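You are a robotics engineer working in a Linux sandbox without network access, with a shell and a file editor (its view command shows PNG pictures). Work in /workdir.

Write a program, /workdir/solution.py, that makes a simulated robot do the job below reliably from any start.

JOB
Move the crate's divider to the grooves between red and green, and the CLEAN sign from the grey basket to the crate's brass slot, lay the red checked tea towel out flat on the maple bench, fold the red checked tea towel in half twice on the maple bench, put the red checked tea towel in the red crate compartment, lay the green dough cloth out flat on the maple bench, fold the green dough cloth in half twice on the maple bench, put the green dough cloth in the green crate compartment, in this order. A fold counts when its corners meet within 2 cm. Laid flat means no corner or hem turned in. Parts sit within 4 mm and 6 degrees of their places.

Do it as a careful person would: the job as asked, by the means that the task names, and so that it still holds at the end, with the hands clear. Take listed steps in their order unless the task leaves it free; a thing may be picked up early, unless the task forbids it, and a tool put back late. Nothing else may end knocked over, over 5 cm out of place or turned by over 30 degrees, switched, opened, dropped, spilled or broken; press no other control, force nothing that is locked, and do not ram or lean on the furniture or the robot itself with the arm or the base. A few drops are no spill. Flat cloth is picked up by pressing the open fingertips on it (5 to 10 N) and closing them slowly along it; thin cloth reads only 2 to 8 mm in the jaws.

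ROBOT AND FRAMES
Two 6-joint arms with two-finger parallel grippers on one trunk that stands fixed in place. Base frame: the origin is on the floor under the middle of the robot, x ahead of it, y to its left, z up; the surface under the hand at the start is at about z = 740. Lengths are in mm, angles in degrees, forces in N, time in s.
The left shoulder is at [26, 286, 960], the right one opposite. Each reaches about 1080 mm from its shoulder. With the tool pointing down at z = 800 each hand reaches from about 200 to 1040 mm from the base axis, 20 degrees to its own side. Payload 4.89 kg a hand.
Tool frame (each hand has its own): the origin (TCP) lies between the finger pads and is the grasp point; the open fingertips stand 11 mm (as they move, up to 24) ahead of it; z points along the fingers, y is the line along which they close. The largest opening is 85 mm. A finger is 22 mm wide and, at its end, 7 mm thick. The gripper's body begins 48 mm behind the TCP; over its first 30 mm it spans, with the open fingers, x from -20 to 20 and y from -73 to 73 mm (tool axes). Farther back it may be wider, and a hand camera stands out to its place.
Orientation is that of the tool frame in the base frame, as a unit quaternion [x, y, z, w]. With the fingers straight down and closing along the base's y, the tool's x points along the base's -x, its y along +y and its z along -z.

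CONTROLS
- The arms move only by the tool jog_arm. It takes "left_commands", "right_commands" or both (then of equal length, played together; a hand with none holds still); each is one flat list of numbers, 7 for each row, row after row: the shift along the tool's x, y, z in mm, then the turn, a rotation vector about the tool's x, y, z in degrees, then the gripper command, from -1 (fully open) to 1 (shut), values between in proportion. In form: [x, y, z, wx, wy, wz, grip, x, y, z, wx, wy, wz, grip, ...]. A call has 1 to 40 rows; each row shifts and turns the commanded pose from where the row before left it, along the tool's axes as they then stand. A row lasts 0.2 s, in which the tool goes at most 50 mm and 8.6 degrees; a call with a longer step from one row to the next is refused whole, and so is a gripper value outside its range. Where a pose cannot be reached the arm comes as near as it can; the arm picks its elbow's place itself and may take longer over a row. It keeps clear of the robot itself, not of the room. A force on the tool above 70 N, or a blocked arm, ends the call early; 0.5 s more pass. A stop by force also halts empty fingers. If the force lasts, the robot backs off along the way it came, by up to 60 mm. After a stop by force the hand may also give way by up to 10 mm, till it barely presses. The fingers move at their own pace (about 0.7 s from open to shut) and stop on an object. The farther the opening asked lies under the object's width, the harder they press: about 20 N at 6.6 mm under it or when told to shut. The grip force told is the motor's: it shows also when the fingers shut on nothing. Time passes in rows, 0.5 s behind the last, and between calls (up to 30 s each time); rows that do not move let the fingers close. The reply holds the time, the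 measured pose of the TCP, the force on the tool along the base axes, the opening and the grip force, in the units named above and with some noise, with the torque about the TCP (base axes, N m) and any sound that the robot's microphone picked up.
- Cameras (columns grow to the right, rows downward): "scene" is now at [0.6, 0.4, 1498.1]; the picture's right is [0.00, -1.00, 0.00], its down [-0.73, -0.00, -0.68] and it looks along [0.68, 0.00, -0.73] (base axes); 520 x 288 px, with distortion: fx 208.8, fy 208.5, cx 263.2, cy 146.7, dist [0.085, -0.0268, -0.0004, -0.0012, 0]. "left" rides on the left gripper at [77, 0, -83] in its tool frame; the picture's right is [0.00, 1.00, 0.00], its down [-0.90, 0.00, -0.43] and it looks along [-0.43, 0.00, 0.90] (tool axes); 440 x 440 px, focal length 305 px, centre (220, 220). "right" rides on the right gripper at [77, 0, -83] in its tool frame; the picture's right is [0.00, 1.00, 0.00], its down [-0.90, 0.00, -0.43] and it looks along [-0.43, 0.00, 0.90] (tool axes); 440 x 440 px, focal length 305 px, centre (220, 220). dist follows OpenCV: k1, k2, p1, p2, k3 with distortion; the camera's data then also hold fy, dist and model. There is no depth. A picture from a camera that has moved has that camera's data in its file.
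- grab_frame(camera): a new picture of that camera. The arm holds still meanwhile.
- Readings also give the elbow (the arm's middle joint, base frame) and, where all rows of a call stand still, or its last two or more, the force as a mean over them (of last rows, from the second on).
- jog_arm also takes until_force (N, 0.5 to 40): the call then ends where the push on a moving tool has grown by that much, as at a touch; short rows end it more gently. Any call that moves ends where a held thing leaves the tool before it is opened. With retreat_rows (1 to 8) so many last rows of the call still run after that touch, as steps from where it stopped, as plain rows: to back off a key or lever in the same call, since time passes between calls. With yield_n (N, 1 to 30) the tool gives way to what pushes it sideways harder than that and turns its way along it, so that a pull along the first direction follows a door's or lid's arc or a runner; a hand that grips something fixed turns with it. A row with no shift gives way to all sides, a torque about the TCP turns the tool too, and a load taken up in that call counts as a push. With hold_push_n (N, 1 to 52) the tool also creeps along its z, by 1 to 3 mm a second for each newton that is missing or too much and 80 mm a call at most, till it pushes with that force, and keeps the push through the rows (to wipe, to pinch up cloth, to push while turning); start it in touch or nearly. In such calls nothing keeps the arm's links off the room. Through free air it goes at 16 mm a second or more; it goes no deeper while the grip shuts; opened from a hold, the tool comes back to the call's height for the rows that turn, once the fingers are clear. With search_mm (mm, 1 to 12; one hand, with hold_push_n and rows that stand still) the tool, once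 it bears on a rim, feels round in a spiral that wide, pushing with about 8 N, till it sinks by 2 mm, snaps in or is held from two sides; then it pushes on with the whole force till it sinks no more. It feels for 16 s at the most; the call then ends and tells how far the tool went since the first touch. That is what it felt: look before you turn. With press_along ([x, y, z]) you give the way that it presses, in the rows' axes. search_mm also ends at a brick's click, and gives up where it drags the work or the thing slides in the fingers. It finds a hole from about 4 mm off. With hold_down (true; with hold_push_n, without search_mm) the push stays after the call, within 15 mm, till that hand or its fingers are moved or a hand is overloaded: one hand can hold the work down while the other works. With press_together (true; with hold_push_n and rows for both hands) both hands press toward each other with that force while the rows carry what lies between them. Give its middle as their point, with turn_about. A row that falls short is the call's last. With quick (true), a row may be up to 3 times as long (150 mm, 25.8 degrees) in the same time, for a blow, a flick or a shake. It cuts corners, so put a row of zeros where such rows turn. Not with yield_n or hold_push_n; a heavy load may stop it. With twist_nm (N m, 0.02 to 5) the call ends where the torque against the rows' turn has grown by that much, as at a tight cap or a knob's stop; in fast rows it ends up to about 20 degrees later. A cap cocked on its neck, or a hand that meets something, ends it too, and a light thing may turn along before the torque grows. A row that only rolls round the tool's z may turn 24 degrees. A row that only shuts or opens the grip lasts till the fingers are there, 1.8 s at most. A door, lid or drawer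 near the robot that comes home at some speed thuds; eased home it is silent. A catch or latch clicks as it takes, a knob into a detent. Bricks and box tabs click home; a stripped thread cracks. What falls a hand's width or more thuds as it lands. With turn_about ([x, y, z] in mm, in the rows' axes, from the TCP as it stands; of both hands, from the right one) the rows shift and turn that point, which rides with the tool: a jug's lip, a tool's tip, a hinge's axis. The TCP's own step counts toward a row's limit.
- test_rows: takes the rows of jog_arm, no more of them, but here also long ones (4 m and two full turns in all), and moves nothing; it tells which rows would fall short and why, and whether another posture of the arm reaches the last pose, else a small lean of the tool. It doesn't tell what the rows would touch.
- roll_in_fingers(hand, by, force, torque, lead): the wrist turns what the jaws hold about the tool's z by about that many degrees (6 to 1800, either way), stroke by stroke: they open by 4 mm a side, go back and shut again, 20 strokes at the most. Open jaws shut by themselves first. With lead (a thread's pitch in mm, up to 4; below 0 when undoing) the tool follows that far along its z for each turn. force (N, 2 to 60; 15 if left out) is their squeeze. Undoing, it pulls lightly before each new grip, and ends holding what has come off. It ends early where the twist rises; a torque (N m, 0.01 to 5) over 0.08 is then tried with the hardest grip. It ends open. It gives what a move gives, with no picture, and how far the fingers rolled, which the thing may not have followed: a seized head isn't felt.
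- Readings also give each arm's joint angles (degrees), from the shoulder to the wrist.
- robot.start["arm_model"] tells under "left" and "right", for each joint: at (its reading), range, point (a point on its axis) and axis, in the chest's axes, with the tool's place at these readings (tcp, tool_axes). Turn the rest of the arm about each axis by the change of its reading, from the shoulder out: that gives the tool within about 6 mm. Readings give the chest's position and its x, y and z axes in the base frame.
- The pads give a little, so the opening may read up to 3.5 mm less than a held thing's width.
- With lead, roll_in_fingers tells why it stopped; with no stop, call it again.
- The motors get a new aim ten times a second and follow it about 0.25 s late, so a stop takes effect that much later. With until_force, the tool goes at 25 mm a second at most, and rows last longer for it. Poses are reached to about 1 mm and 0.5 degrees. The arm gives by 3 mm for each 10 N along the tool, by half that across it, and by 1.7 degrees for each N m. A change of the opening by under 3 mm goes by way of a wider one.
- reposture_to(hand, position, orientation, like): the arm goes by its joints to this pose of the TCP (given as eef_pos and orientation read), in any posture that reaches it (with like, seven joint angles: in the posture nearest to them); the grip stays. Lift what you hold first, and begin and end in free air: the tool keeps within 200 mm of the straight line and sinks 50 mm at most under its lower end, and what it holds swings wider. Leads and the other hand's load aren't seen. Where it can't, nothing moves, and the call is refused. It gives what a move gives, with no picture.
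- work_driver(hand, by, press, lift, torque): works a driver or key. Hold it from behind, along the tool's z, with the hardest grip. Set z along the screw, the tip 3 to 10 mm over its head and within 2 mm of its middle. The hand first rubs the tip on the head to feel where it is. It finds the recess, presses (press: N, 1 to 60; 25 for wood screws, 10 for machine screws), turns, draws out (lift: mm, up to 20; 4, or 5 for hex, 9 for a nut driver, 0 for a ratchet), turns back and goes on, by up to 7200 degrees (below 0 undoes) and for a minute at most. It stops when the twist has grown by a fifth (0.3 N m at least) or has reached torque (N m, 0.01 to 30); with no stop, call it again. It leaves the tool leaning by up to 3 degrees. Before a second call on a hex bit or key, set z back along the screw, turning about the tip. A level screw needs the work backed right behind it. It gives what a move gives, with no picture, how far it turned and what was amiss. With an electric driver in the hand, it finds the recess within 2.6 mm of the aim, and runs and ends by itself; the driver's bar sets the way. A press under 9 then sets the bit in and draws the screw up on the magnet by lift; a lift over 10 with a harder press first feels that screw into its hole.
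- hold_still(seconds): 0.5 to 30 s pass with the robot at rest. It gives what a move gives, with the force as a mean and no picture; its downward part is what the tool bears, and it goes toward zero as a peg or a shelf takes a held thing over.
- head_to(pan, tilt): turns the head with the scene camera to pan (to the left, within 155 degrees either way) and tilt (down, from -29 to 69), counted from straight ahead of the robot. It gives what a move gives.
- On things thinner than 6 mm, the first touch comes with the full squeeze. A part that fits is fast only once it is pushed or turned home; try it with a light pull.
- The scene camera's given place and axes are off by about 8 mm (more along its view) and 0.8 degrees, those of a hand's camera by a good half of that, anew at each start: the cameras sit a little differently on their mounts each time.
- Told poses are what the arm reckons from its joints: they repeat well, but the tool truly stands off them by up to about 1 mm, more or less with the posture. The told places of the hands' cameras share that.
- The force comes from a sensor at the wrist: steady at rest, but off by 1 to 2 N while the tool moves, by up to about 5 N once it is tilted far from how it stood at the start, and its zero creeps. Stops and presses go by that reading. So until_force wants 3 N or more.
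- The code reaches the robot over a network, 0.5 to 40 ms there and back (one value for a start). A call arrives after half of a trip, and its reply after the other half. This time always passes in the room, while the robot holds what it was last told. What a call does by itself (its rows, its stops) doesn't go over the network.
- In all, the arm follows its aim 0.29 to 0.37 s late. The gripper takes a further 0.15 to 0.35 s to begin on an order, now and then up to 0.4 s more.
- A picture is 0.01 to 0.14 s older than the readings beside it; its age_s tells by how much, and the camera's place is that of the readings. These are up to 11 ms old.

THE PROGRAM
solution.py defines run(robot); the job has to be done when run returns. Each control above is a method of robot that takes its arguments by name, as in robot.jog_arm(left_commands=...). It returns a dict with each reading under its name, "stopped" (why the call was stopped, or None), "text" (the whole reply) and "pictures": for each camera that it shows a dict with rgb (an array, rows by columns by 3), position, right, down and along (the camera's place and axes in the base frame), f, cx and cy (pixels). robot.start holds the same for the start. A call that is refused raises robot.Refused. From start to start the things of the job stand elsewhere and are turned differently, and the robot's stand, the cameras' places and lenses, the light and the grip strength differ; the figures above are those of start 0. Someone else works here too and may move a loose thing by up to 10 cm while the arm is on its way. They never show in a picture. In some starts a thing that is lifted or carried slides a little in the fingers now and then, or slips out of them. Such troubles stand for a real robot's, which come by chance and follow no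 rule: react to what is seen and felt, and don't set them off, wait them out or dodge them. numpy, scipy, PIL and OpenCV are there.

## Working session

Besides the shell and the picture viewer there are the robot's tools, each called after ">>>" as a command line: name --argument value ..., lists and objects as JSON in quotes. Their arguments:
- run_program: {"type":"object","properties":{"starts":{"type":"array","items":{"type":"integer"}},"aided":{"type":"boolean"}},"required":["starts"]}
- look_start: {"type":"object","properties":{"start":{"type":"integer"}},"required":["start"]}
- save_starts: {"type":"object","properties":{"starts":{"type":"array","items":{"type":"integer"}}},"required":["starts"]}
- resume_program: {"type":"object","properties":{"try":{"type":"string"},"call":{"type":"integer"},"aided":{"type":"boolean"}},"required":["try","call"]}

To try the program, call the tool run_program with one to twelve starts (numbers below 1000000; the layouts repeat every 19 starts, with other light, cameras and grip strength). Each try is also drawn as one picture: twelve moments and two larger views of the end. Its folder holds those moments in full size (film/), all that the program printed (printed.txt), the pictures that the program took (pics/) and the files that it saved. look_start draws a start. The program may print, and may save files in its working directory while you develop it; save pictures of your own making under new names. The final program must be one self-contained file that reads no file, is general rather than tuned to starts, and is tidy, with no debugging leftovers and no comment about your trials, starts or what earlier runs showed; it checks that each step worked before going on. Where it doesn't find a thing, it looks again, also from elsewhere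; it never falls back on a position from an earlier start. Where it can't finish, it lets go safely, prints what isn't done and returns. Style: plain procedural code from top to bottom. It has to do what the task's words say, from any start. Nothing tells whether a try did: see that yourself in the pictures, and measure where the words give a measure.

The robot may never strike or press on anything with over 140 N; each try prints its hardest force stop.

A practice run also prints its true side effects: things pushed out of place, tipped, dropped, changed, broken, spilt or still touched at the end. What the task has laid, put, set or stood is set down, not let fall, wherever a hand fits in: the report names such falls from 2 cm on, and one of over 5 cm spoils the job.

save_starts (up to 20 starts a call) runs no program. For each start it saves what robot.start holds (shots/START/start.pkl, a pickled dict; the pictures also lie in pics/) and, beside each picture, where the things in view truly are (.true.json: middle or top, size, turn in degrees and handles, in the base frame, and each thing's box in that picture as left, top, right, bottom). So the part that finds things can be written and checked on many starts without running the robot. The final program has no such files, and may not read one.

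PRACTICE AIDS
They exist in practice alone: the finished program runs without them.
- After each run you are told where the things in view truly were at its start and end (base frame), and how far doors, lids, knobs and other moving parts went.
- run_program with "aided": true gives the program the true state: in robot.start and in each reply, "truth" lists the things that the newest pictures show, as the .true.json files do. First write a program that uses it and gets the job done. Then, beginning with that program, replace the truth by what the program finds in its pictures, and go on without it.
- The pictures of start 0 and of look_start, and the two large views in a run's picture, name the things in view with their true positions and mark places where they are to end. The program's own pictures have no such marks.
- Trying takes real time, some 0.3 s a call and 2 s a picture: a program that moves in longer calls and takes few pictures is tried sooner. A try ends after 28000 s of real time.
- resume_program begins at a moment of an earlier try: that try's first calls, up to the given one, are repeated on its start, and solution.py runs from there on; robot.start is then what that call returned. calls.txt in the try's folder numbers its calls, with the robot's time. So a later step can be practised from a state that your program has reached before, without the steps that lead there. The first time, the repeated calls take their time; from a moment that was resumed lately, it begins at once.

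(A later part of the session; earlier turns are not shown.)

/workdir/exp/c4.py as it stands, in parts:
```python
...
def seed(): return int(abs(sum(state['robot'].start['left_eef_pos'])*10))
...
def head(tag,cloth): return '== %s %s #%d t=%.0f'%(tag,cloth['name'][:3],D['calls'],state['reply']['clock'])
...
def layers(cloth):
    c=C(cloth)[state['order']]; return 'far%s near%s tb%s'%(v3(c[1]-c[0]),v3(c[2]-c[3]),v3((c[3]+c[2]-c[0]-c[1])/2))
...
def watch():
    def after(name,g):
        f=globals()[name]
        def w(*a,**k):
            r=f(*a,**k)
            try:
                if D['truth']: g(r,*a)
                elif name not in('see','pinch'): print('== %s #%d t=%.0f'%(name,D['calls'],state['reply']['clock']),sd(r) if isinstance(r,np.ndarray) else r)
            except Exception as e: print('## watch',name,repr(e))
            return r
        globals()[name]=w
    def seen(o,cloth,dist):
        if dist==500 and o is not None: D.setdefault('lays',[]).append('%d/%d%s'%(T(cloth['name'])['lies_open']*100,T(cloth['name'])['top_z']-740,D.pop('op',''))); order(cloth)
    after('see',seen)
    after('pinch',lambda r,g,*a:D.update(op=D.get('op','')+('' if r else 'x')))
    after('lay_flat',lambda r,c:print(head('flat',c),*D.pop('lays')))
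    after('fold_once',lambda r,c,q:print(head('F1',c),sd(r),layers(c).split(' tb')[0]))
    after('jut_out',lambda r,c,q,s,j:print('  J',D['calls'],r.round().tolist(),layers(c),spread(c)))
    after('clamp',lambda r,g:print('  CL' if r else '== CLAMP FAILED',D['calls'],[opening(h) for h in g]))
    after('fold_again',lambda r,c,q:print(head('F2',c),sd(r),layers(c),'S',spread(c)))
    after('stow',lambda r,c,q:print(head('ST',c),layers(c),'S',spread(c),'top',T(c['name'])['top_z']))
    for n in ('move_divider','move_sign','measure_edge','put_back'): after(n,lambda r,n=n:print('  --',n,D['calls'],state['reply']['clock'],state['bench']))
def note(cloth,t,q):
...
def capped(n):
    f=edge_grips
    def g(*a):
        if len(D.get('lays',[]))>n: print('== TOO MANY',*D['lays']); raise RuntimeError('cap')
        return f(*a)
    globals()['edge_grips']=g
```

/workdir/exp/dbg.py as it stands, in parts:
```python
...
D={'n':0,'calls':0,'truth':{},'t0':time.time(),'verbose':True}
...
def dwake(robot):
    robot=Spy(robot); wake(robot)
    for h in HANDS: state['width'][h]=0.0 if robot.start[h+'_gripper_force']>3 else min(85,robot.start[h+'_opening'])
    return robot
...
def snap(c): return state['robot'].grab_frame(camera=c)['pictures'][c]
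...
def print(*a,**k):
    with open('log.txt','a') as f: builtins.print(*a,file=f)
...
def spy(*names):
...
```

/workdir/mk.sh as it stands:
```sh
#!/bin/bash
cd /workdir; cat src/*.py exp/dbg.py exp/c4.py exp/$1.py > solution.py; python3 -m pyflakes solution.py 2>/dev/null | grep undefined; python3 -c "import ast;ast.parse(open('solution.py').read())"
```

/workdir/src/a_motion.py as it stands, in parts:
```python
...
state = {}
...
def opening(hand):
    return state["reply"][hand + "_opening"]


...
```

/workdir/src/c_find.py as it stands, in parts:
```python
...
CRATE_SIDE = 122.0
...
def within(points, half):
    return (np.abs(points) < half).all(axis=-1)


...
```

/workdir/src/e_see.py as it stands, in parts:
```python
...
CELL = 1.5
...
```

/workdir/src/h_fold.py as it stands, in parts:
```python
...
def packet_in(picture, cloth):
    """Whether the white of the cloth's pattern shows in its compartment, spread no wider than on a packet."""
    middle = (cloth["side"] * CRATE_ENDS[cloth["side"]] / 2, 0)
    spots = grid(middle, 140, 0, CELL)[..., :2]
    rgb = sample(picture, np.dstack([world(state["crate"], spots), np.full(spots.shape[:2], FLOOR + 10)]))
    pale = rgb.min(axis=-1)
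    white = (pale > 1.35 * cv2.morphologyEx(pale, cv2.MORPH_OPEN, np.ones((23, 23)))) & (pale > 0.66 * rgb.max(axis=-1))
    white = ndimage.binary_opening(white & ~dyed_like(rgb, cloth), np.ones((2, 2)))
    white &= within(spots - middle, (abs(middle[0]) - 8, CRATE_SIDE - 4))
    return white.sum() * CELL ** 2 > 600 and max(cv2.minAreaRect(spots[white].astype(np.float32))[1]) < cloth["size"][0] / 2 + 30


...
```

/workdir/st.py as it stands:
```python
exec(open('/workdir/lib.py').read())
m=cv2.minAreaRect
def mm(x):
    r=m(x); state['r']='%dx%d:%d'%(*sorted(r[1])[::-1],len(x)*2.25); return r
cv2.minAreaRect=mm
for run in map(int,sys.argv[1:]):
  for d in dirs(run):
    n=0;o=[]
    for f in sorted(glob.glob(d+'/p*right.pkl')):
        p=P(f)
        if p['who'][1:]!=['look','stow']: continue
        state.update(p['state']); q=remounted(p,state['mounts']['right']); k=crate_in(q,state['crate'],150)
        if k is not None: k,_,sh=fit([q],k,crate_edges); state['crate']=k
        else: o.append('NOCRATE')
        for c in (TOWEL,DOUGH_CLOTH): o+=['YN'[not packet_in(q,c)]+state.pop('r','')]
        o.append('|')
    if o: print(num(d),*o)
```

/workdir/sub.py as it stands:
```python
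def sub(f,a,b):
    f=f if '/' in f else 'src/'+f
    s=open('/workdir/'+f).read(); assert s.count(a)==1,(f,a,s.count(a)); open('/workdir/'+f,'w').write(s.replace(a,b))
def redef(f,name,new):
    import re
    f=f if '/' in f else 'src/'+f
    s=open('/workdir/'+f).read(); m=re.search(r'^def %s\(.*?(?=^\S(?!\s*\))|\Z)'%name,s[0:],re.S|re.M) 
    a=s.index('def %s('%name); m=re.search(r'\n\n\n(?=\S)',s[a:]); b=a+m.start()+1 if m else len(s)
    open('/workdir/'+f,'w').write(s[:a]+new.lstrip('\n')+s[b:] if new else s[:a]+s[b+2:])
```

```bash
cd /workdir && cat > /tmp/ed.py <<'E'
from sub import *
sub('h_fold.py','''    white &= within(spots - middle, (abs(middle[0]) - 8, CRATE_SIDE - 4))
    return white.sum() * CELL ** 2 > 600 and max(cv2.minAreaRect(spots[white].astype(np.float32))[1]) < cloth["size"][0] / 2 + 30
''','''    spots = spots[white & within(spots - middle, (abs(middle[0]) - 8, CRATE_SIDE - 6))]
    return (len(spots) * CELL ** 2 > 500
            and np.ptp(np.percentile(spots, (2, 98), axis=0), axis=0).max() < cloth["size"][0] / 2 + 22)
''')
sub('h_fold.py','pale > 0.66 * rgb','pale > 0.63 * rgb')
E
PYTHONPATH=/workdir python3 /tmp/ed.py
python3 - <<'E'
s=open('/workdir/st.py').read()
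a=s.index('m=cv2'); b=s.index('for run')
open('/workdir/st.py','w').write(s[:a]+'''m=np.percentile
def mm(x,q,**k):
    r=m(x,q,**k)
    if k: state['r']='%dx%d:%d'%(*np.ptp(r,axis=0),len(x)*2.25)
    return r
np.percentile=mm
'''+s[b:])
E
python3 st.py 51 54
```

```text
41 Y139x204:21503 N | Y138x204:21462 Y107x133:3177 |
42 Y136x202:20517 N | Y138x202:20970 Y147x132:3109 |
48 Y142x201:21075 N | Y142x201:20907 Y142x139:3975 |
49 Y136x199:19217 N | Y136x199:19336 Y99x132:3321 |
51 Y132x203:10737 N | Y132x202:10712 Y100x133:3161 |
52 Y139x201:9621 N | Y139x201:9616 Y103x133:3537 |
55 Y130x205:21426 N | Y130x205:21478 Y105x136:3082 |
85 Y138x199:22007 N |
86 Y144x202:24169 N | Y144x202:24279 Y145x133:3363 |
87 Y124x201:14733 N | Y126x201:14526 Y106x147:4016 |
88 Y139x202:16866 N | Y141x202:17210 Y105x135:3393 |
89 Y133x202:15282 N | Y132x202:16787 Y102x136:3730 |
90 Y136x202:17111 N | Y135x202:16607 N132x166:3912 |
92 Y133x198:20396 N | Y132x198:20394 Y100x135:3251 |
94 Y142x201:22387 N | Y144x202:22491 Y109x133:2922 |
100 Y133x195:6671 N |
101 Y138x199:21219 N |
102 Y140x202:21174 N | Y141x202:21321 Y102x132:3312 |
```

```bash
cd /workdir && cat > /tmp/ed.py <<'E'
from sub import *
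sub('exp/c4.py',"after('clamp',lambda r,g:","after('clamp',lambda r,g,n:")
sub('exp/c4.py',"D['calls'],r.round().tolist(),layers","D['calls'],r is not None and r.round().tolist(),layers")
sub('exp/c4.py',"print(head('ST',c),layers(c)","print(head('ST',c),r,layers(c)")
sub('exp/c4.py',"    for n in ('move_divider',","    after('peel',lambda r,g:print('== peel',r,[opening(h) for h in g],D.pop('op','')))\n    for n in ('move_divider',")
E
PYTHONPATH=/workdir python3 /tmp/ed.py
cat > exp/e33.py <<'E'
real_run=run
@guarded
def run(robot):
    robot=dwake(robot); D['verbose']=False; watch(); spy('ease_divider_in','feel_sign_in','is_seated','find_plate','take')
    forced=[[('dou',2)],[('tea',2)],[('dou',2)],[('tea',1)]][seed()%4]; print('== VAR',forced)
    f=follow
    def g(steps,speed,**k):
        r=f(steps,speed,**k); w=sys._getframe(1).f_code.co_name
        if w=='carry' and speed==120: snap('right'); print('  hang',opening('right'))
        if w=='clamp' and speed==80: snap('right'); print('  shut',[opening(h) for h in steps[0]])
        if w=='undo_two_folds' or (w=='lay_out' and speed==180 and 'undo' in sys._getframe(2).f_code.co_name): snap('scene')
        return r
    globals()['follow']=g
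    isf=is_folded
    def h(c,cloth,folds,lee):
        r=isf(c,cloth,folds,lee)
        if lee<20 and (cloth['name'][:3],folds) in forced and isf(c,cloth,folds,ROUGHLY): forced.pop(); print('== FORCED',r); return False
        if state['reply']['clock']>800 and not r and lee<20: raise RuntimeError('time cap')
        return r
    globals()['is_folded']=h
    capped(6)
    real_run(robot)
E
cat > one.sh <<'E'
#!/bin/bash
for d in $(ls -d /workdir/runs/$(printf %03d $1)_* | sort -V); do echo "${d##*start}: $(grep -h '^==\|^##\|^Stopped\|Error' $d/log.txt | sed -E "s/ #[0-9]+ t=[0-9]+//; s/^== //; s/(F1|F2|ST) (dou|tea)/\1/; s/'//g; s/ST True .* S /ST S/; s/ top .*//; s/far\(/f(/; s/near\(/n(/" | tr '\n' '|' | cut -c1-${2:-900})"; done
E
chmod +x one.sh; ./mk.sh e33
```

```text
(no output)
```

>>> run_program --starts '[103,104,105,106,107,108,109,110,111,112,113,115]' --aided true

```text
start 103: the program ran to its end; ended at 658 s after 220 calls; force stops 0; side effects: none; picture: runs/057_start103/film.png
truly, at the start (base frame, mm): linen crate middle [578.0, -307.0, 765.0], turned 105.0 degrees; crate divider middle [416.0, -349.0, 779.0], turned 105.0 degrees; clean sign middle [376.0, 369.0, 781.0], turned -93.0 degrees; red checked tea towel middle [657.0, 354.0, 759.0], its own corners [[762.0, 457.0, 746.0], [566.0, 470.0, 768.0], [581.0, 250.0, 747.0], [739.0, 243.0, 749.0]], 32% lying open; maple bench top [760.0, 90.0, 740.0], turned 90.0 degrees; red crate compartment top [482.0, -332.0, 746.0], turned 105.0 degrees; green dough cloth middle [486.0, 364.0, 758.0], its own corners [[567.0, 443.0, 766.0], [396.0, 464.0, 753.0], [388.0, 270.0, 745.0], [574.0, 264.0, 745.0]], 46% lying open; green crate compartment top [674.0, -282.0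, 746.0], turned 105.0 degrees; grey wash basket middle [569.0, 359.0, 767.0], turned -93.0 degrees
truly, at the end (base frame, mm): linen crate middle [580.0, -434.0, 765.0], turned 90.0 degrees; crate divider middle [587.0, -433.0, 779.0], turned 90.0 degrees; clean sign middle [775.0, -436.0, 781.0], turned -90.0 degrees; red checked tea towel middle [591.0, -22.0, 751.0], its own corners [[769.0, -33.0, 742.0], [578.0, -45.0, 746.0], [638.0, -2.0, 741.0], [507.0, -30.0, 758.0]], 32% lying open; maple bench top [760.0, 90.0, 740.0], turned 90.0 degrees; red crate compartment top [482.0, -434.0, 746.0], turned 90.0 degrees; green dough cloth middle [477.0, 382.0, 758.0], its own corners [[574.0, 466.0, 745.0], [382.0, 478.0, 753.0], [381.0, 284.0, 745.0], [579.0, 286.0, 745.0]], 49% lying open; green crate compartment top [680.0, -435.0, 746.0], turned 90.0 degrees; grey wash basket middle [559.0, 380.0, 767.0], turned -91.0 degrees

start 104: the program ran to its end; ended at 836 s after 318 calls; force stops 0; side effects: none; picture: runs/057_start104/film.png
truly, at the start (base frame, mm): linen crate middle [706.0, -254.0, 765.0], turned 87.0 degrees; crate divider middle [538.0, -246.0, 779.0], turned 87.0 degrees; clean sign middle [490.0, 505.0, 781.0], turned -95.0 degrees; red checked tea towel middle [770.0, 482.0, 759.0], its own corners [[877.0, 582.0, 746.0], [682.0, 600.0, 768.0], [691.0, 380.0, 747.0], [848.0, 369.0, 749.0]], 32% lying open; maple bench top [860.0, 190.0, 740.0], turned 90.0 degrees; red crate compartment top [607.0, -249.0, 746.0], turned 87.0 degrees; green dough cloth middle [598.0, 497.0, 758.0], its own corners [[682.0, 573.0, 766.0], [512.0, 599.0, 753.0], [498.0, 405.0, 745.0], [684.0, 394.0, 745.0]], 46% lying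 open; green crate compartment top [805.0, -258.0, 746.0], turned 87.0 degrees; grey wash basket middle [682.0, 489.0, 767.0], turned -95.0 degrees
truly, at the end (base frame, mm): linen crate middle [703.0, -255.0, 765.0], turned 87.0 degrees; crate divider middle [710.0, -254.0, 779.0], turned 87.0 degrees; clean sign middle [898.0, -266.0, 781.0], turned 87.0 degrees; red checked tea towel middle [616.0, -249.0, 751.0], its own corners [[677.0, -365.0, 752.0], [666.0, -360.0, 749.0], [665.0, -354.0, 747.0], [669.0, -355.0, 757.0]], 27% lying open; maple bench top [860.0, 190.0, 740.0], turned 90.0 degrees; red crate compartment top [605.0, -249.0, 746.0], turned 87.0 degrees; green dough cloth middle [805.0, -256.0, 751.0], its own corners [[860.0, -335.0, 757.0], [864.0, -321.0, 747.0], [864.0, -329.0, 749.0], [864.0, -323.0, 756.0]], 27% lying open; green crate compartment top [803.0, -260.0, 746.0], turned 87.0 degrees

start 105: the program ran to its end; ended at 373 s after 134 calls; force stops 0; side effects: none; picture: runs/057_start105/film.png
truly, at the start (base frame, mm): linen crate middle [685.0, -289.0, 765.0], turned 82.0 degrees; crate divider middle [519.0, -265.0, 779.0], turned 82.0 degrees; clean sign middle [431.0, 454.0, 781.0], turned -96.0 degrees; red checked tea towel middle [710.0, 423.0, 759.0], its own corners [[820.0, 520.0, 746.0], [626.0, 544.0, 768.0], [628.0, 323.0, 747.0], [785.0, 308.0, 749.0]], 32% lying open; maple bench top [810.0, 140.0, 740.0], turned 90.0 degrees; red crate compartment top [587.0, -275.0, 746.0], turned 82.0 degrees; green dough cloth middle [539.0, 443.0, 758.0], its own corners [[623.0, 516.0, 769.0], [456.0, 548.0, 753.0], [437.0, 355.0, 745.0], [622.0, 338.0, 745.0]], 47% lying open; green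 crate compartment top [783.0, -303.0, 746.0], turned 82.0 degrees; grey wash basket middle [622.0, 433.0, 767.0], turned -96.0 degrees
truly, at the end (base frame, mm): linen crate middle [639.0, -401.0, 765.0], turned 91.0 degrees; crate divider middle [646.0, -399.0, 779.0], turned 91.0 degrees; clean sign middle [834.0, -399.0, 781.0], turned 90.0 degrees; red checked tea towel middle [570.0, -25.0, 741.0], its own corners [[721.0, 192.0, 741.0], [424.0, 187.0, 741.0], [428.0, -233.0, 741.0], [693.0, -199.0, 741.0]], 100% lying open; maple bench top [810.0, 140.0, 740.0], turned 90.0 degrees; red crate compartment top [540.0, -402.0, 746.0], turned 91.0 degrees; green dough cloth middle [533.0, 341.0, 757.0], its own corners [[630.0, 425.0, 745.0], [437.0, 437.0, 753.0], [437.0, 242.0, 745.0], [636.0, 246.0, 745.0]], 50% lying open; green crate compartment top [738.0, -400.0, 746.0], turned 91.0 degrees; grey wash basket middle [614.0, 339.0, 767.0], turned -90.0 degrees

start 106: the program ran to its end; ended at 698 s after 280 calls; force stops 0; side effects: none; picture: runs/057_start106/film.png
truly, at the start (base frame, mm): linen crate middle [943.0, -299.0, 765.0], turned -144.0 degrees; crate divider middle [1042.0, -434.0, 779.0], turned -144.0 degrees; clean sign middle [434.0, 453.0, 781.0], turned -100.0 degrees; red checked tea towel middle [710.0, 403.0, 759.0], its own corners [[827.0, 493.0, 746.0], [634.0, 530.0, 768.0], [622.0, 309.0, 747.0], [777.0, 283.0, 749.0]], 33% lying open; maple bench top [810.0, 90.0, 740.0], turned 90.0 degrees; red crate compartment top [1001.0, -379.0, 746.0], turned -144.0 degrees; green dough cloth middle [541.0, 435.0, 758.0], its own corners [[632.0, 502.0, 766.0], [465.0, 545.0, 753.0], [433.0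, 353.0, 745.0], [616.0, 324.0, 745.0]], 46% lying open; green crate compartment top [884.0, -219.0, 746.0], turned -144.0 degrees; grey wash basket middle [623.0, 419.0, 767.0], turned -100.0 degrees
truly, at the end (base frame, mm): linen crate middle [942.0, -302.0, 765.0], turned -144.0 degrees; crate divider middle [937.0, -297.0, 779.0], turned -144.0 degrees; clean sign middle [826.0, -145.0, 781.0], turned -144.0 degrees; red checked tea towel middle [1005.0, -384.0, 751.0], its own corners [[959.0, -498.0, 747.0], [957.0, -493.0, 754.0], [959.0, -500.0, 752.0], [960.0, -498.0, 750.0]], 27% lying open; maple bench top [810.0, 90.0, 740.0], turned 90.0 degrees; red crate compartment top [1000.0, -381.0, 746.0], turned -144.0 degrees; green dough cloth middle [888.0, -227.0, 752.0], its own corners [[863.0, -319.0, 751.0], [872.0, -313.0, 747.0], [869.0, -317.0, 749.0], [869.0, -316.0, 750.0]], 28% lying open; green crate compartment top [883.0, -222.0, 746.0], turned -144.0 degrees; grey wash basket middle [623.0, 420.0, 767.0], turned -100.0 degrees
truly, parts that move: second window handle turns from 0 (shut) to 90 (open) degrees: 0 at the start, 0 to 0 on the way, 0 at the end

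start 107: the program ran to its end; ended at 929 s after 365 calls; force stops 0; side effects: none; picture: runs/057_start107/film.png
truly, at the start (base frame, mm): linen crate middle [649.0, -293.0, 765.0], turned 174.0 degrees; crate divider middle [631.0, -459.0, 779.0], turned 174.0 degrees; clean sign middle [339.0, 385.0, 781.0], turned -89.0 degrees; red checked tea towel middle [620.0, 389.0, 759.0], its own corners [[717.0, 498.0, 746.0], [522.0, 498.0, 768.0], [551.0, 280.0, 747.0], [709.0, 283.0, 749.0]], 32% lying open; maple bench top [710.0, 90.0, 740.0], turned 90.0 degrees; red crate compartment top [639.0, -391.0, 746.0], turned 174.0 degrees; green dough cloth middle [448.0, 388.0, 758.0], its own corners [[524.0, 471.0, 767.0], [353.0, 481.0, 753.0], [357.0, 287.0, 745.0], [543.0, 293.0, 745.0]], 46% lying open; green crate compartment top [659.0, -194.0, 746.0], turned 174.0 degrees; grey wash basket middle [532.0, 388.0, 767.0], turned -89.0 degrees
truly, at the end (base frame, mm): linen crate middle [647.0, -297.0, 765.0], turned 172.0 degrees; crate divider middle [647.0, -290.0, 779.0], turned 172.0 degrees; clean sign middle [673.0, -103.0, 781.0], turned 172.0 degrees; red checked tea towel middle [634.0, -380.0, 751.0], its own corners [[743.0, -334.0, 747.0], [745.0, -336.0, 754.0], [749.0, -325.0, 747.0], [727.0, -349.0, 748.0]], 28% lying open; maple bench top [710.0, 90.0, 740.0], turned 90.0 degrees; red crate compartment top [635.0, -395.0, 746.0], turned 172.0 degrees; green dough cloth middle [675.0, -196.0, 751.0], its own corners [[761.0, -150.0, 747.0], [757.0, -152.0, 749.0], [753.0, -148.0, 750.0], [750.0, -162.0, 757.0]], 28% lying open; green crate compartment top [661.0, -198.0, 746.0], turned 172.0 degrees; grey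 wash basket middle [534.0, 388.0, 767.0], turned -90.0 degrees

start 108: the program ran to its end; ended at 750 s after 268 calls; force stops 0; side effects: none; picture: runs/057_start108/film.png
truly, at the start (base frame, mm): linen crate middle [796.0, -393.0, 765.0], turned -151.0 degrees; crate divider middle [877.0, -540.0, 779.0], turned -151.0 degrees; clean sign middle [440.0, 290.0, 781.0], turned -79.0 degrees; red checked tea towel middle [716.0, 342.0, 759.0], its own corners [[793.0, 467.0, 746.0], [601.0, 433.0, 768.0], [667.0, 223.0, 747.0], [822.0, 254.0, 749.0]], 32% lying open; maple bench top [810.0, -10.0, 740.0], turned 90.0 degrees; red crate compartment top [844.0, -480.0, 746.0], turned -151.0 degrees; green dough cloth middle [547.0, 312.0, 758.0], its own corners [[607.0, 407.0, 767.0], [437.0, 387.0, 753.0], [475.0, 197.0, 745.0], [657.0, 234.0, 745.0]], 46% lying open; green crate compartment top [748.0, -306.0, 746.0], turned -151.0 degrees; grey wash basket middle [629.0, 326.0, 767.0], turned -79.0 degrees
truly, at the end (base frame, mm): linen crate middle [658.0, -451.0, 765.0], turned -89.0 degrees; crate divider middle [651.0, -451.0, 779.0], turned -89.0 degrees; clean sign middle [463.0, -456.0, 781.0], turned -88.0 degrees; red checked tea towel middle [765.0, -445.0, 751.0], its own corners [[825.0, -551.0, 747.0], [822.0, -548.0, 754.0], [832.0, -550.0, 752.0], [826.0, -552.0, 750.0]], 27% lying open; maple bench top [810.0, -10.0, 740.0], turned 90.0 degrees; red crate compartment top [756.0, -449.0, 746.0], turned -89.0 degrees; green dough cloth middle [638.0, -65.0, 741.0], its own corners [[762.0, 100.0, 741.0], [731.0, -135.0, 742.0], [521.0, -219.0, 741.0], [487.0, 55.0, 741.0]], 100% lying open; green crate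 compartment top [558.0, -454.0, 746.0], turned -89.0 degrees; grey wash basket middle [627.0, 329.0, 767.0], turned -90.0 degrees

start 109: the program ran to its end; ended at 410 s after 139 calls; force stops 0; side effects: none; picture: runs/057_start109/film.png
truly, at the start (base frame, mm): linen crate middle [710.0, -444.0, 765.0], turned 124.0 degrees; crate divider middle [572.0, -538.0, 779.0], turned 124.0 degrees; clean sign middle [434.0, 292.0, 781.0], turned -84.0 degrees; red checked tea towel middle [714.0, 320.0, 759.0], its own corners [[801.0, 438.0, 746.0], [606.0, 421.0, 768.0], [654.0, 205.0, 747.0], [811.0, 223.0, 749.0]], 33% lying open; maple bench top [810.0, -10.0, 740.0], turned 90.0 degrees; red crate compartment top [629.0, -499.0, 746.0], turned 124.0 degrees; green dough cloth middle [542.0, 304.0, 758.0], its own corners [[610.0, 394.0, 767.0], [439.0, 389.0, 753.0], [460.0, 196.0, 745.0], [645.0, 218.0, 745.0]], 46% lying open; green crate compartment top [792.0, -388.0, 746.0], turned 124.0 degrees; grey wash basket middle [626.0, 311.0, 767.0], turned -84.0 degrees
truly, at the end (base frame, mm): linen crate middle [635.0, -434.0, 765.0], turned 92.0 degrees; crate divider middle [642.0, -433.0, 779.0], turned 92.0 degrees; clean sign middle [830.0, -427.0, 781.0], turned 92.0 degrees; red checked tea towel middle [574.0, -63.0, 742.0], its own corners [[720.0, 143.0, 741.0], [441.0, 116.0, 741.0], [435.0, -144.0, 747.0], [723.0, -163.0, 741.0]], 82% lying open; maple bench top [810.0, -10.0, 740.0], turned 90.0 degrees; red crate compartment top [537.0, -437.0, 746.0], turned 92.0 degrees; green dough cloth middle [528.0, 350.0, 757.0], its own corners [[623.0, 435.0, 745.0], [433.0, 445.0, 753.0], [433.0, 251.0, 745.0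], [631.0, 254.0, 745.0]], 50% lying open; green crate compartment top [735.0, -431.0, 746.0], turned 92.0 degrees; grey wash basket middle [610.0, 348.0, 767.0], turned -90.0 degrees

start 110: the program ran to its end; ended at 662 s after 220 calls; force stops 0; side effects: none; picture: runs/057_start110/film.png
truly, at the start (base frame, mm): linen crate middle [879.0, -377.0, 765.0], turned 10.0 degrees; crate divider middle [850.0, -212.0, 779.0], turned 10.0 degrees; clean sign middle [531.0, 363.0, 781.0], turned -86.0 degrees; red checked tea towel middle [812.0, 384.0, 759.0], its own corners [[902.0, 500.0, 746.0], [707.0, 487.0, 768.0], [750.0, 271.0, 747.0], [907.0, 284.0, 749.0]], 32% lying open; maple bench top [910.0, 90.0, 740.0], turned 90.0 degrees; red crate compartment top [862.0, -280.0, 746.0], turned 10.0 degrees; green dough cloth middle [640.0, 372.0, 758.0], its own corners [[711.0, 460.0, 767.0], [539.0, 460.0, 753.0], [556.0, 266.0, 745.0], [741.0, 284.0, 745.0]], 46% lying open; green crate compartment top [896.0, -475.0, 746.0], turned 10.0 degrees; grey wash basket middle [724.0, 378.0, 767.0], turned -86.0 degrees
truly, at the end (base frame, mm): linen crate middle [714.0, -460.0, 765.0], turned 86.0 degrees; crate divider middle [721.0, -460.0, 779.0], turned 86.0 degrees; clean sign middle [908.0, -476.0, 781.0], turned 86.0 degrees; red checked tea towel middle [739.0, -52.0, 748.0], its own corners [[620.0, 30.0, 744.0], [623.0, 24.0, 752.0], [817.0, -264.0, 761.0], [604.0, -127.0, 750.0]], 42% lying open; maple bench top [910.0, 90.0, 740.0], turned 90.0 degrees; red crate compartment top [616.0, -453.0, 746.0], turned 86.0 degrees; green dough cloth middle [601.0, 273.0, 758.0], its own corners [[702.0, 356.0, 745.0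], [506.0, 370.0, 753.0], [505.0, 175.0, 745.0], [702.0, 177.0, 745.0]], 48% lying open; green crate compartment top [813.0, -468.0, 746.0], turned 86.0 degrees

start 111: the program ran to its end; ended at 822 s after 304 calls; force stops 0; side effects: none; picture: runs/057_start111/film.png
truly, at the start (base frame, mm): linen crate middle [502.0, -292.0, 765.0], turned -90.0 degrees; crate divider middle [670.0, -292.0, 779.0], turned -90.0 degrees; clean sign middle [331.0, 221.0, 781.0], turned -84.0 degrees; red checked tea towel middle [610.0, 250.0, 759.0], its own corners [[698.0, 368.0, 746.0], [503.0, 350.0, 768.0], [551.0, 135.0, 747.0], [708.0, 152.0, 749.0]], 32% lying open; maple bench top [710.0, -10.0, 740.0], turned 90.0 degrees; red crate compartment top [601.0, -292.0, 746.0], turned -90.0 degrees; green dough cloth middle [439.0, 233.0, 758.0], its own corners [[508.0, 323.0, 767.0], [336.0, 318.0, 753.0], [358.0, 125.0, 745.0], [542.0, 147.0, 745.0]], 47% lying open; green crate compartment top [403.0, -292.0, 746.0], turned -90.0 degrees; grey wash basket middle [523.0, 241.0, 767.0], turned -84.0 degrees
truly, at the end (base frame, mm): linen crate middle [587.0, -444.0, 765.0], turned -91.0 degrees; crate divider middle [580.0, -445.0, 779.0], turned -91.0 degrees; clean sign middle [392.0, -439.0, 781.0], turned -91.0 degrees; red checked tea towel middle [691.0, -446.0, 752.0], its own corners [[748.0, -554.0, 747.0], [747.0, -552.0, 758.0], [750.0, -556.0, 749.0], [726.0, -532.0, 748.0]], 27% lying open; maple bench top [710.0, -10.0, 740.0], turned 90.0 degrees; red crate compartment top [685.0, -446.0, 746.0], turned -91.0 degrees; green dough cloth middle [495.0, -15.0, 747.0], its own corners [[559.0, -77.0, 751.0], [553.0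, -66.0, 741.0], [559.0, -74.0, 743.0], [557.0, -79.0, 744.0]], 27% lying open; green crate compartment top [487.0, -441.0, 746.0], turned -91.0 degrees; grey wash basket middle [553.0, 380.0, 767.0], turned -90.0 degrees

start 112: the program ran to its end; ended at 909 s after 306 calls; force stops 0; side effects: none; picture: runs/057_start112/film.png
truly, at the start (base frame, mm): linen crate middle [724.0, -281.0, 765.0], turned 57.0 degrees; crate divider middle [583.0, -190.0, 779.0], turned 57.0 degrees; clean sign middle [426.0, 359.0, 781.0], turned -93.0 degrees; red checked tea towel middle [707.0, 343.0, 759.0], its own corners [[812.0, 446.0, 746.0], [617.0, 459.0, 768.0], [630.0, 239.0, 747.0], [788.0, 232.0, 749.0]], 32% lying open; maple bench top [810.0, 90.0, 740.0], turned 90.0 degrees; red crate compartment top [641.0, -227.0, 746.0], turned 57.0 degrees; green dough cloth middle [535.0, 354.0, 758.0], its own corners [[617.0, 432.0, 766.0], [447.0, 454.0, 753.0], [438.0, 260.0, 745.0], [623.0, 253.0, 745.0]], 46% lying open; green crate compartment top [808.0, -335.0, 746.0], turned 57.0 degrees; grey wash basket middle [619.0, 348.0, 767.0], turned -93.0 degrees
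truly, at the end (base frame, mm): linen crate middle [638.0, -440.0, 765.0], turned 90.0 degrees; crate divider middle [644.0, -439.0, 779.0], turned 90.0 degrees; clean sign middle [832.0, -439.0, 781.0], turned 90.0 degrees; red checked tea towel middle [554.0, -439.0, 751.0], its own corners [[613.0, -547.0, 747.0], [609.0, -540.0, 753.0], [614.0, -546.0, 749.0], [612.0, -547.0, 748.0]], 27% lying open; maple bench top [810.0, 90.0, 740.0], turned 90.0 degrees; red crate compartment top [539.0, -441.0, 746.0], turned 90.0 degrees; green dough cloth middle [574.0, -56.0, 743.0], its own corners [[442.0, 84.0, 745.0], [691.0, 41.0, 741.0], [709.0, -175.0, 741.0], [437.0, -167.0, 751.0]], 88% lying open; green crate compartment top [737.0, -439.0, 746.0], turned 90.0 degrees; grey wash basket middle [619.0, 340.0, 767.0], turned -90.0 degrees

start 113: the program ran to its end; ended at 781 s after 287 calls; force stops 0; side effects: none; picture: runs/057_start113/film.png
truly, at the start (base frame, mm): linen crate middle [765.0, -360.0, 765.0], turned -51.0 degrees; crate divider middle [896.0, -255.0, 779.0], turned -51.0 degrees; clean sign middle [489.0, 286.0, 781.0], turned -88.0 degrees; red checked tea towel middle [770.0, 296.0, 759.0], its own corners [[865.0, 408.0, 746.0], [669.0, 403.0, 768.0], [703.0, 185.0, 747.0], [861.0, 192.0, 749.0]], 32% lying open; maple bench top [860.0, 40.0, 740.0], turned 90.0 degrees; red crate compartment top [842.0, -298.0, 746.0], turned -51.0 degrees; green dough cloth middle [598.0, 291.0, 758.0], its own corners [[672.0, 376.0, 766.0], [500.0, 382.0, 753.0], [509.0, 189.0, 745.0], [694.0, 198.0, 745.0]], 46% lying open; green crate compartment top [687.0, -422.0, 746.0], turned -51.0 degrees; grey wash basket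 middle [681.0, 293.0, 767.0], turned -88.0 degrees
truly, at the end (base frame, mm): linen crate middle [712.0, -466.0, 765.0], turned -88.0 degrees; crate divider middle [705.0, -467.0, 779.0], turned -88.0 degrees; clean sign middle [517.0, -473.0, 781.0], turned -88.0 degrees; red checked tea towel middle [816.0, -459.0, 752.0], its own corners [[877.0, -569.0, 748.0], [867.0, -563.0, 763.0], [880.0, -564.0, 758.0], [868.0, -562.0, 753.0]], 26% lying open; maple bench top [860.0, 40.0, 740.0], turned 90.0 degrees; red crate compartment top [810.0, -463.0, 746.0], turned -88.0 degrees; green dough cloth middle [691.0, -63.0, 750.0], its own corners [[793.0, -32.0, 742.0], [777.0, -127.0, 745.0], [548.0, -53.0, 752.0], [747.0, -40.0, 741.0]], 41% lying open; green crate compartment top [612.0, -470.0, 746.0], turned -88.0 degrees

start 115: the program ran to its end; ended at 381 s after 141 calls; force stops 0; side effects: none; picture: runs/057_start115/film.png
truly, at the start (base frame, mm): linen crate middle [664.0, -253.0, 765.0], turned -59.0 degrees; crate divider middle [808.0, -167.0, 779.0], turned -59.0 degrees; clean sign middle [430.0, 476.0, 781.0], turned -89.0 degrees; red checked tea towel middle [711.0, 479.0, 759.0], its own corners [[809.0, 588.0, 746.0], [613.0, 588.0, 768.0], [642.0, 370.0, 747.0], [799.0, 373.0, 749.0]], 32% lying open; maple bench top [810.0, 190.0, 740.0], turned 90.0 degrees; red crate compartment top [748.0, -203.0, 746.0], turned -59.0 degrees; green dough cloth middle [539.0, 478.0, 758.0], its own corners [[616.0, 561.0, 767.0], [444.0, 572.0, 753.0], [448.0, 378.0, 745.0], [633.0, 383.0, 745.0]], 47% lying open; green crate compartment top [578.0, -304.0, 746.0], turned -59.0 degrees; grey wash basket middle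 [623.0, 478.0, 767.0], turned -89.0 degrees
truly, at the end (base frame, mm): linen crate middle [639.0, -359.0, 765.0], turned -89.0 degrees; crate divider middle [632.0, -360.0, 779.0], turned -89.0 degrees; clean sign middle [444.0, -363.0, 781.0], turned -89.0 degrees; red checked tea towel middle [574.0, 5.0, 742.0], its own corners [[721.0, 211.0, 741.0], [426.0, 200.0, 741.0], [434.0, -79.0, 743.0], [727.0, -95.0, 741.0]], 84% lying open; maple bench top [810.0, 190.0, 740.0], turned 90.0 degrees; red crate compartment top [738.0, -357.0, 746.0], turned -89.0 degrees; green dough cloth middle [516.0, 381.0, 758.0], its own corners [[611.0, 467.0, 745.0], [421.0, 477.0, 754.0], [423.0, 282.0, 745.0], [620.0, 286.0, 745.0]], 49% lying open; green crate compartment top [540.0, -361.0, 746.0], turned -89.0 degrees; grey wash basket middle [599.0, 380.0, 767.0], turned -90.0 degrees
```

```bash
cd /workdir; ./one.sh 57
```

```text
103: VAR [(tea, 1)]|flat tea 75/24 98/14 99/11|F1 301 204 298 211 f(8,-7,-7) n(3,11,-2)|FORCED True|peel True [2.8, 3.2] x|TOO MANY 49/40 31/65 51/34 57/28 54/47 23/42 25/37 32/38|Stopped, since cap. Not done: folding and stowing the tea towel, folding and stowing the dough cloth, sliding the crate and the basket back.|
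104: VAR [(tea, 1)]|flat tea 80/36 100/8|F1 300 207 300 211 f(-1,2,-3) n(-4,7,-4)|FORCED True|peel True [2.4, 2.4] |flat tea 93/24 100/9|F1 298 211 298 208 f(-2,5,-3) n(-5,6,-2)|F2 153 211 141 221 f(-1,4,-1) n(-1,8,5) tb(11,0,3) S 13|peel True [2.4] |peel True [2.0] |flat tea 95/23 100/7|F1 297 210 300 210 f(0,7,-1) n(0,11,-2)|F2 151 214 148 223 f(-1,6,-2) n(-5,10,5) tb(10,0,6) S 16|ST S16|flat dou 84/23 100/25 100/14|F1 277 141 285 138 f(-1,9,-2) n(-10,-10,-17)|F2 138 145 133 144 f(-2,9,-2) n(0,-11,2) tb(0,-4,7) S 17|ST S18|
105: VAR [(dou, 2)]|TOO MANY 75/35 88/18 99/17 100/8 100/14 95/22x 100/14|Stopped, since cap. Not done: folding and stowing the tea towel, folding and stowing the dough cloth, sliding the crate and the basket back.|
106: VAR [(dou, 2)]|flat tea 77/37 100/7|F1 300 207 301 207 f(-1,-1,-4) n(-3,4,0)|F2 146 211 151 219 f(-2,-1,-4) n(-4,3,2) tb(-1,-1,4) S 7|ST S8|flat dou 81/28 100/11|F1 283 139 286 135 f(-5,13,0) n(-12,4,-9)|F2 124 143 138 155 f(-7,11,-1) n(6,4,4) tb(-4,-2,28) S 32|FORCED False|peel True [2.4] |peel True [1.6] x|flat dou 98/13 100/11|F1 279 139 280 133 f(-2,10,0) n(-14,-4,-11)|F2 137 144 135 145 f(-3,7,-2) n(1,-4,2) tb(0,-6,3) S 12|ST S11|
107: VAR [(dou, 2)]|flat tea 78/26 99/7 100/9 97/18 100/10|F1 300 204 300 210 f(29,-16,-7) n(-1,6,-1)|F2 141 209 153 224 f(19,-17,-2) n(-8,5,7) tb(14,-8,2) S 34|ST S33|flat dou 85/18 100/25|F1 280 139 285 132 f(-4,12,-1) n(-18,-1,-23)|F2 138 140 136 146 f(-3,8,-2) n(-3,0,4) tb(4,-5,5) S 13|FORCED True|peel True [2.4] |peel True [2.1] x|flat dou 83/29 100/16|F1 290 133 280 135 f(-14,-3,-2) n(-20,4,-13)|peel True [2.1, 2.4] |flat dou 98/13 100/9|F1 279 135 283 138 f(2,2,-1) n(-2,7,0)|F2 139 141 139 146 f(2,0,-2) n(-6,6,1) tb(0,8,2) S 12|CLAMP FAILED 311 [80.5]|CLAMP FAILED 327 [80.8]|ST S19|
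108: VAR [(dou, 2)]|flat tea 78/34 100/9|F1 298 207 301 210 f(-3,1,-3) n(-4,7,1)|F2 145 208 151 222 f(-2,1,-4) n(-3,4,2) tb(2,2,5) S 9|ST S10|flat dou 84/34 100/23|F1 283 139 286 135 f(-5,9,-1) n(-14,3,-10)|F2 138 139 136 144 f(-6,7,-2) n(4,0,3) tb(-1,-2,4) S 9|FORCED True|peel True [2.4] |peel True [2.8] |TOO MANY 45/33 53/30 91/29 91/15 99/17 100/17 100/8|Stopped, since cap. Not done: folding and stowing the dough cloth, sliding the crate and the basket back.|
109: VAR [(tea, 2)]|TOO MANY 70/31 83/27 83/28 83/34 84/24 80/28 82/15|Stopped, since cap. Not done: folding and stowing the tea towel, folding and stowing the dough cloth, sliding the crate and the basket back.|
110: VAR [(tea, 2)]|flat tea 76/31 97/15 100/7 100/10 100/7|F1 298 205 298 210 f(18,-14,-2) n(-2,7,-1)|F2 145 208 150 220 f(17,-15,-1) n(-4,6,5) tb(14,-4,2) S 29|FORCED True|peel True [2.8] |peel True [1.8] |TOO MANY 34/79 55/31 56/30 30/37 35/24 32/35 42/32|Stopped, since cap. Not done: folding and stowing the tea towel, folding and stowing the dough cloth, sliding the crate and the basket back.|
111: VAR [(dou, 2)]|flat tea 69/39 97/24 92/21 99/14 100/9 98/15 100/9|F1 297 208 301 208 f(29,-18,-2) n(-4,6,-1)|F2 150 207 151 216 f(27,-19,-1) n(-4,4,7) tb(16,-8,10) S 38|ST S34|flat dou 81/30x 99/19|F1 279 139 285 138 f(-6,14,-1) n(-16,8,-17)|F2 138 141 139 150 f(-7,11,-1) n(-3,8,7) tb(17,-2,5) S 25|FORCED True|peel True [1.6] |peel True [2.4] |flat dou 93/29 100/10|F1 280 139 282 135 f(-5,9,-1) n(-5,4,1)|F2 122 143 135 145 f(-6,8,-2) n(2,2,7) tb(2,-8,6) S 16|Stopped, since time cap. Not done: folding and stowing the dough cloth, sliding the crate and the basket back.|
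112: VAR [(dou, 2)]|flat tea 68/45 100/7|F1 298 206 300 209 f(0,-2,-4) n(-3,5,-3)|F2 149 210 153 220 f(-2,-2,-1) n(-4,5,2) tb(-1,2,4) S 8|ST S10|flat dou 84/25 100/11|F1 280 141 283 138 f(-3,11,-1) n(-9,3,-12)|F2 136 139 135 147 f(-3,9,-2) n(-1,0,6) tb(1,-2,5) S 11|FORCED True|peel False [40.6] xxxx|flat dou 26/39 44/32 42/39 53/24 70/17 99/13|F1 False f(2,234,-12) n(-1,242,-4)|flat dou 89/26x 100/12|F1 277 136 276 126 f(5,4,-13) n(3,28,-3)|peel True [2.3, 2.3] |flat dou 89/24 98/13 99/11|F1 False f(-18,216,0) n(5,251,-6)|Stopped, since time cap. Not done: folding and stowing the dough cloth, sliding the crate and the basket back.|
113: VAR [(dou, 2)]|flat tea 73/33 88/29 99/18|F1 300 205 300 208 f(6,-10,-13) n(-3,3,-3)|F2 146 210 150 217 f(3,-6,-4) n(-6,0,3) tb(4,1,10) S 15|ST S19|flat dou 85/20 100/18|F1 282 139 283 133 f(-5,9,-1) n(-12,-5,-10)|F2 141 139 136 145 f(-4,6,-2) n(3,-5,2) tb(8,-2,2) S 14|FORCED True|peel True [1.9] |peel False [40.0] xxxx|TOO MANY 36/41 39/33 32/43 56/27 52/21 41/21 42/21x 41/31|Stopped, since cap. Not done: folding and stowing the dough cloth, sliding the crate and the basket back.|
115: VAR [(tea, 2)]|TOO MANY 71/30 84/16 85/15 83/19 84/15 84/14 84/15|Stopped, since cap. Not done: folding and stowing the tea towel, folding and stowing the dough cloth, sliding the crate and the basket back.|
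```

```bash
cd /workdir; for r in 045 051 054; do grep -h "== flat tea" runs/${r}_*/log.txt | sed -E 's/.* t=[0-9]+ //' | tr '\n' '|'; echo; done; cat gs.py; python3 gs.py 57 105,107,109,110,111,115 tea "[0,1,2,3,4,5]" 300
```

```text
88/27 100/7|87/28 100/9|85/29 94/15 100/6 100/8 100/7 100/8 100/7 100/10 100/11|81/26 100/8|81/19 100/8|83/19 99/9|
85/17 100/7|79/24 100/8|81/23 100/17|79/31 83/26 99/14|87/28x 100/13|89/24 100/12|92/24x 100/7|83/23 100/7|77/24 99/12 100/10 99/8|73/33 100/10|53/15 35/57 32/46 31/46x 36/24 38/26 53/45 65/26 56/35 77/25 99/12|
81/26 80/25x 77/33x 79/33x 74/20 99/13 100/6|91/25x 95/15x 100/9|80/22x 100/8|91/23x 94/20x 94/17x 96/18x 98/15 97/14x 95/17x 100/11|90/23x 94/15x 94/17x 96/19x 96/16x 98/18x 92/20x 96/19x 93/17x 99/10|88/29 92/26 99/8|78/29 92/26 90/26x 92/20x 99/14|91/24x 93/21x 100/10|82/23x 100/10|77/34 78/31x 80/26 80/25x 78/29x 78/23x 78/25x 98/11|97/15 100/8|79/20 100/8|88/20 100/14|73/41x 87/35 94/22 99/8|73/38xxxxx 100/8|91/24x 93/15x 96/13x 97/18x 99/10|92/23x 93/19x 99/10|84/21x 100/9|
# gs.py RUN starts name "[idx]" size : see() pictures of one cloth counted back from its last
exec(open('/workdir/lib.py').read())
run=int(sys.argv[1]); S=[int(x) for x in sys.argv[2].split(',')]; name=sys.argv[3]; idx=eval(sys.argv[4]); size=int(sys.argv[5]); ims=[]
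cl=TOWEL if name=='tea' else DOUGH_CLOTH
for s in S:
    d='/workdir/runs/%03d_start%d'%(run,s)
    ps=[(f,p) for f in sorted(glob.glob(d+'/p*right.pkl')) for p in [P(f)] if 'see' in p['who'] and (name=='tea')==(not p['state']['filled'])]
    for i in idx:
        f,p=ps[i]; state.update(p['state']); p=remounted(p,state['mounts']['right']); t=TT(p,name); p['truth']=[t]
        o=outline_in(p,cl,state['cloth']); m=(o.min(0)+o.max(0))/2; r=np.ptp(o,axis=0).max()/2+15
        im,px=ortho(p,m,r,744,2*r/size,0)
        cv2.putText(im,'%d %s'%(s,f.split('/')[-1][:4]),(3,14),0,.5,(0,0,0),1); ims.append(im)
mont(ims,'/workdir/v/m.png',len(idx),size)
```

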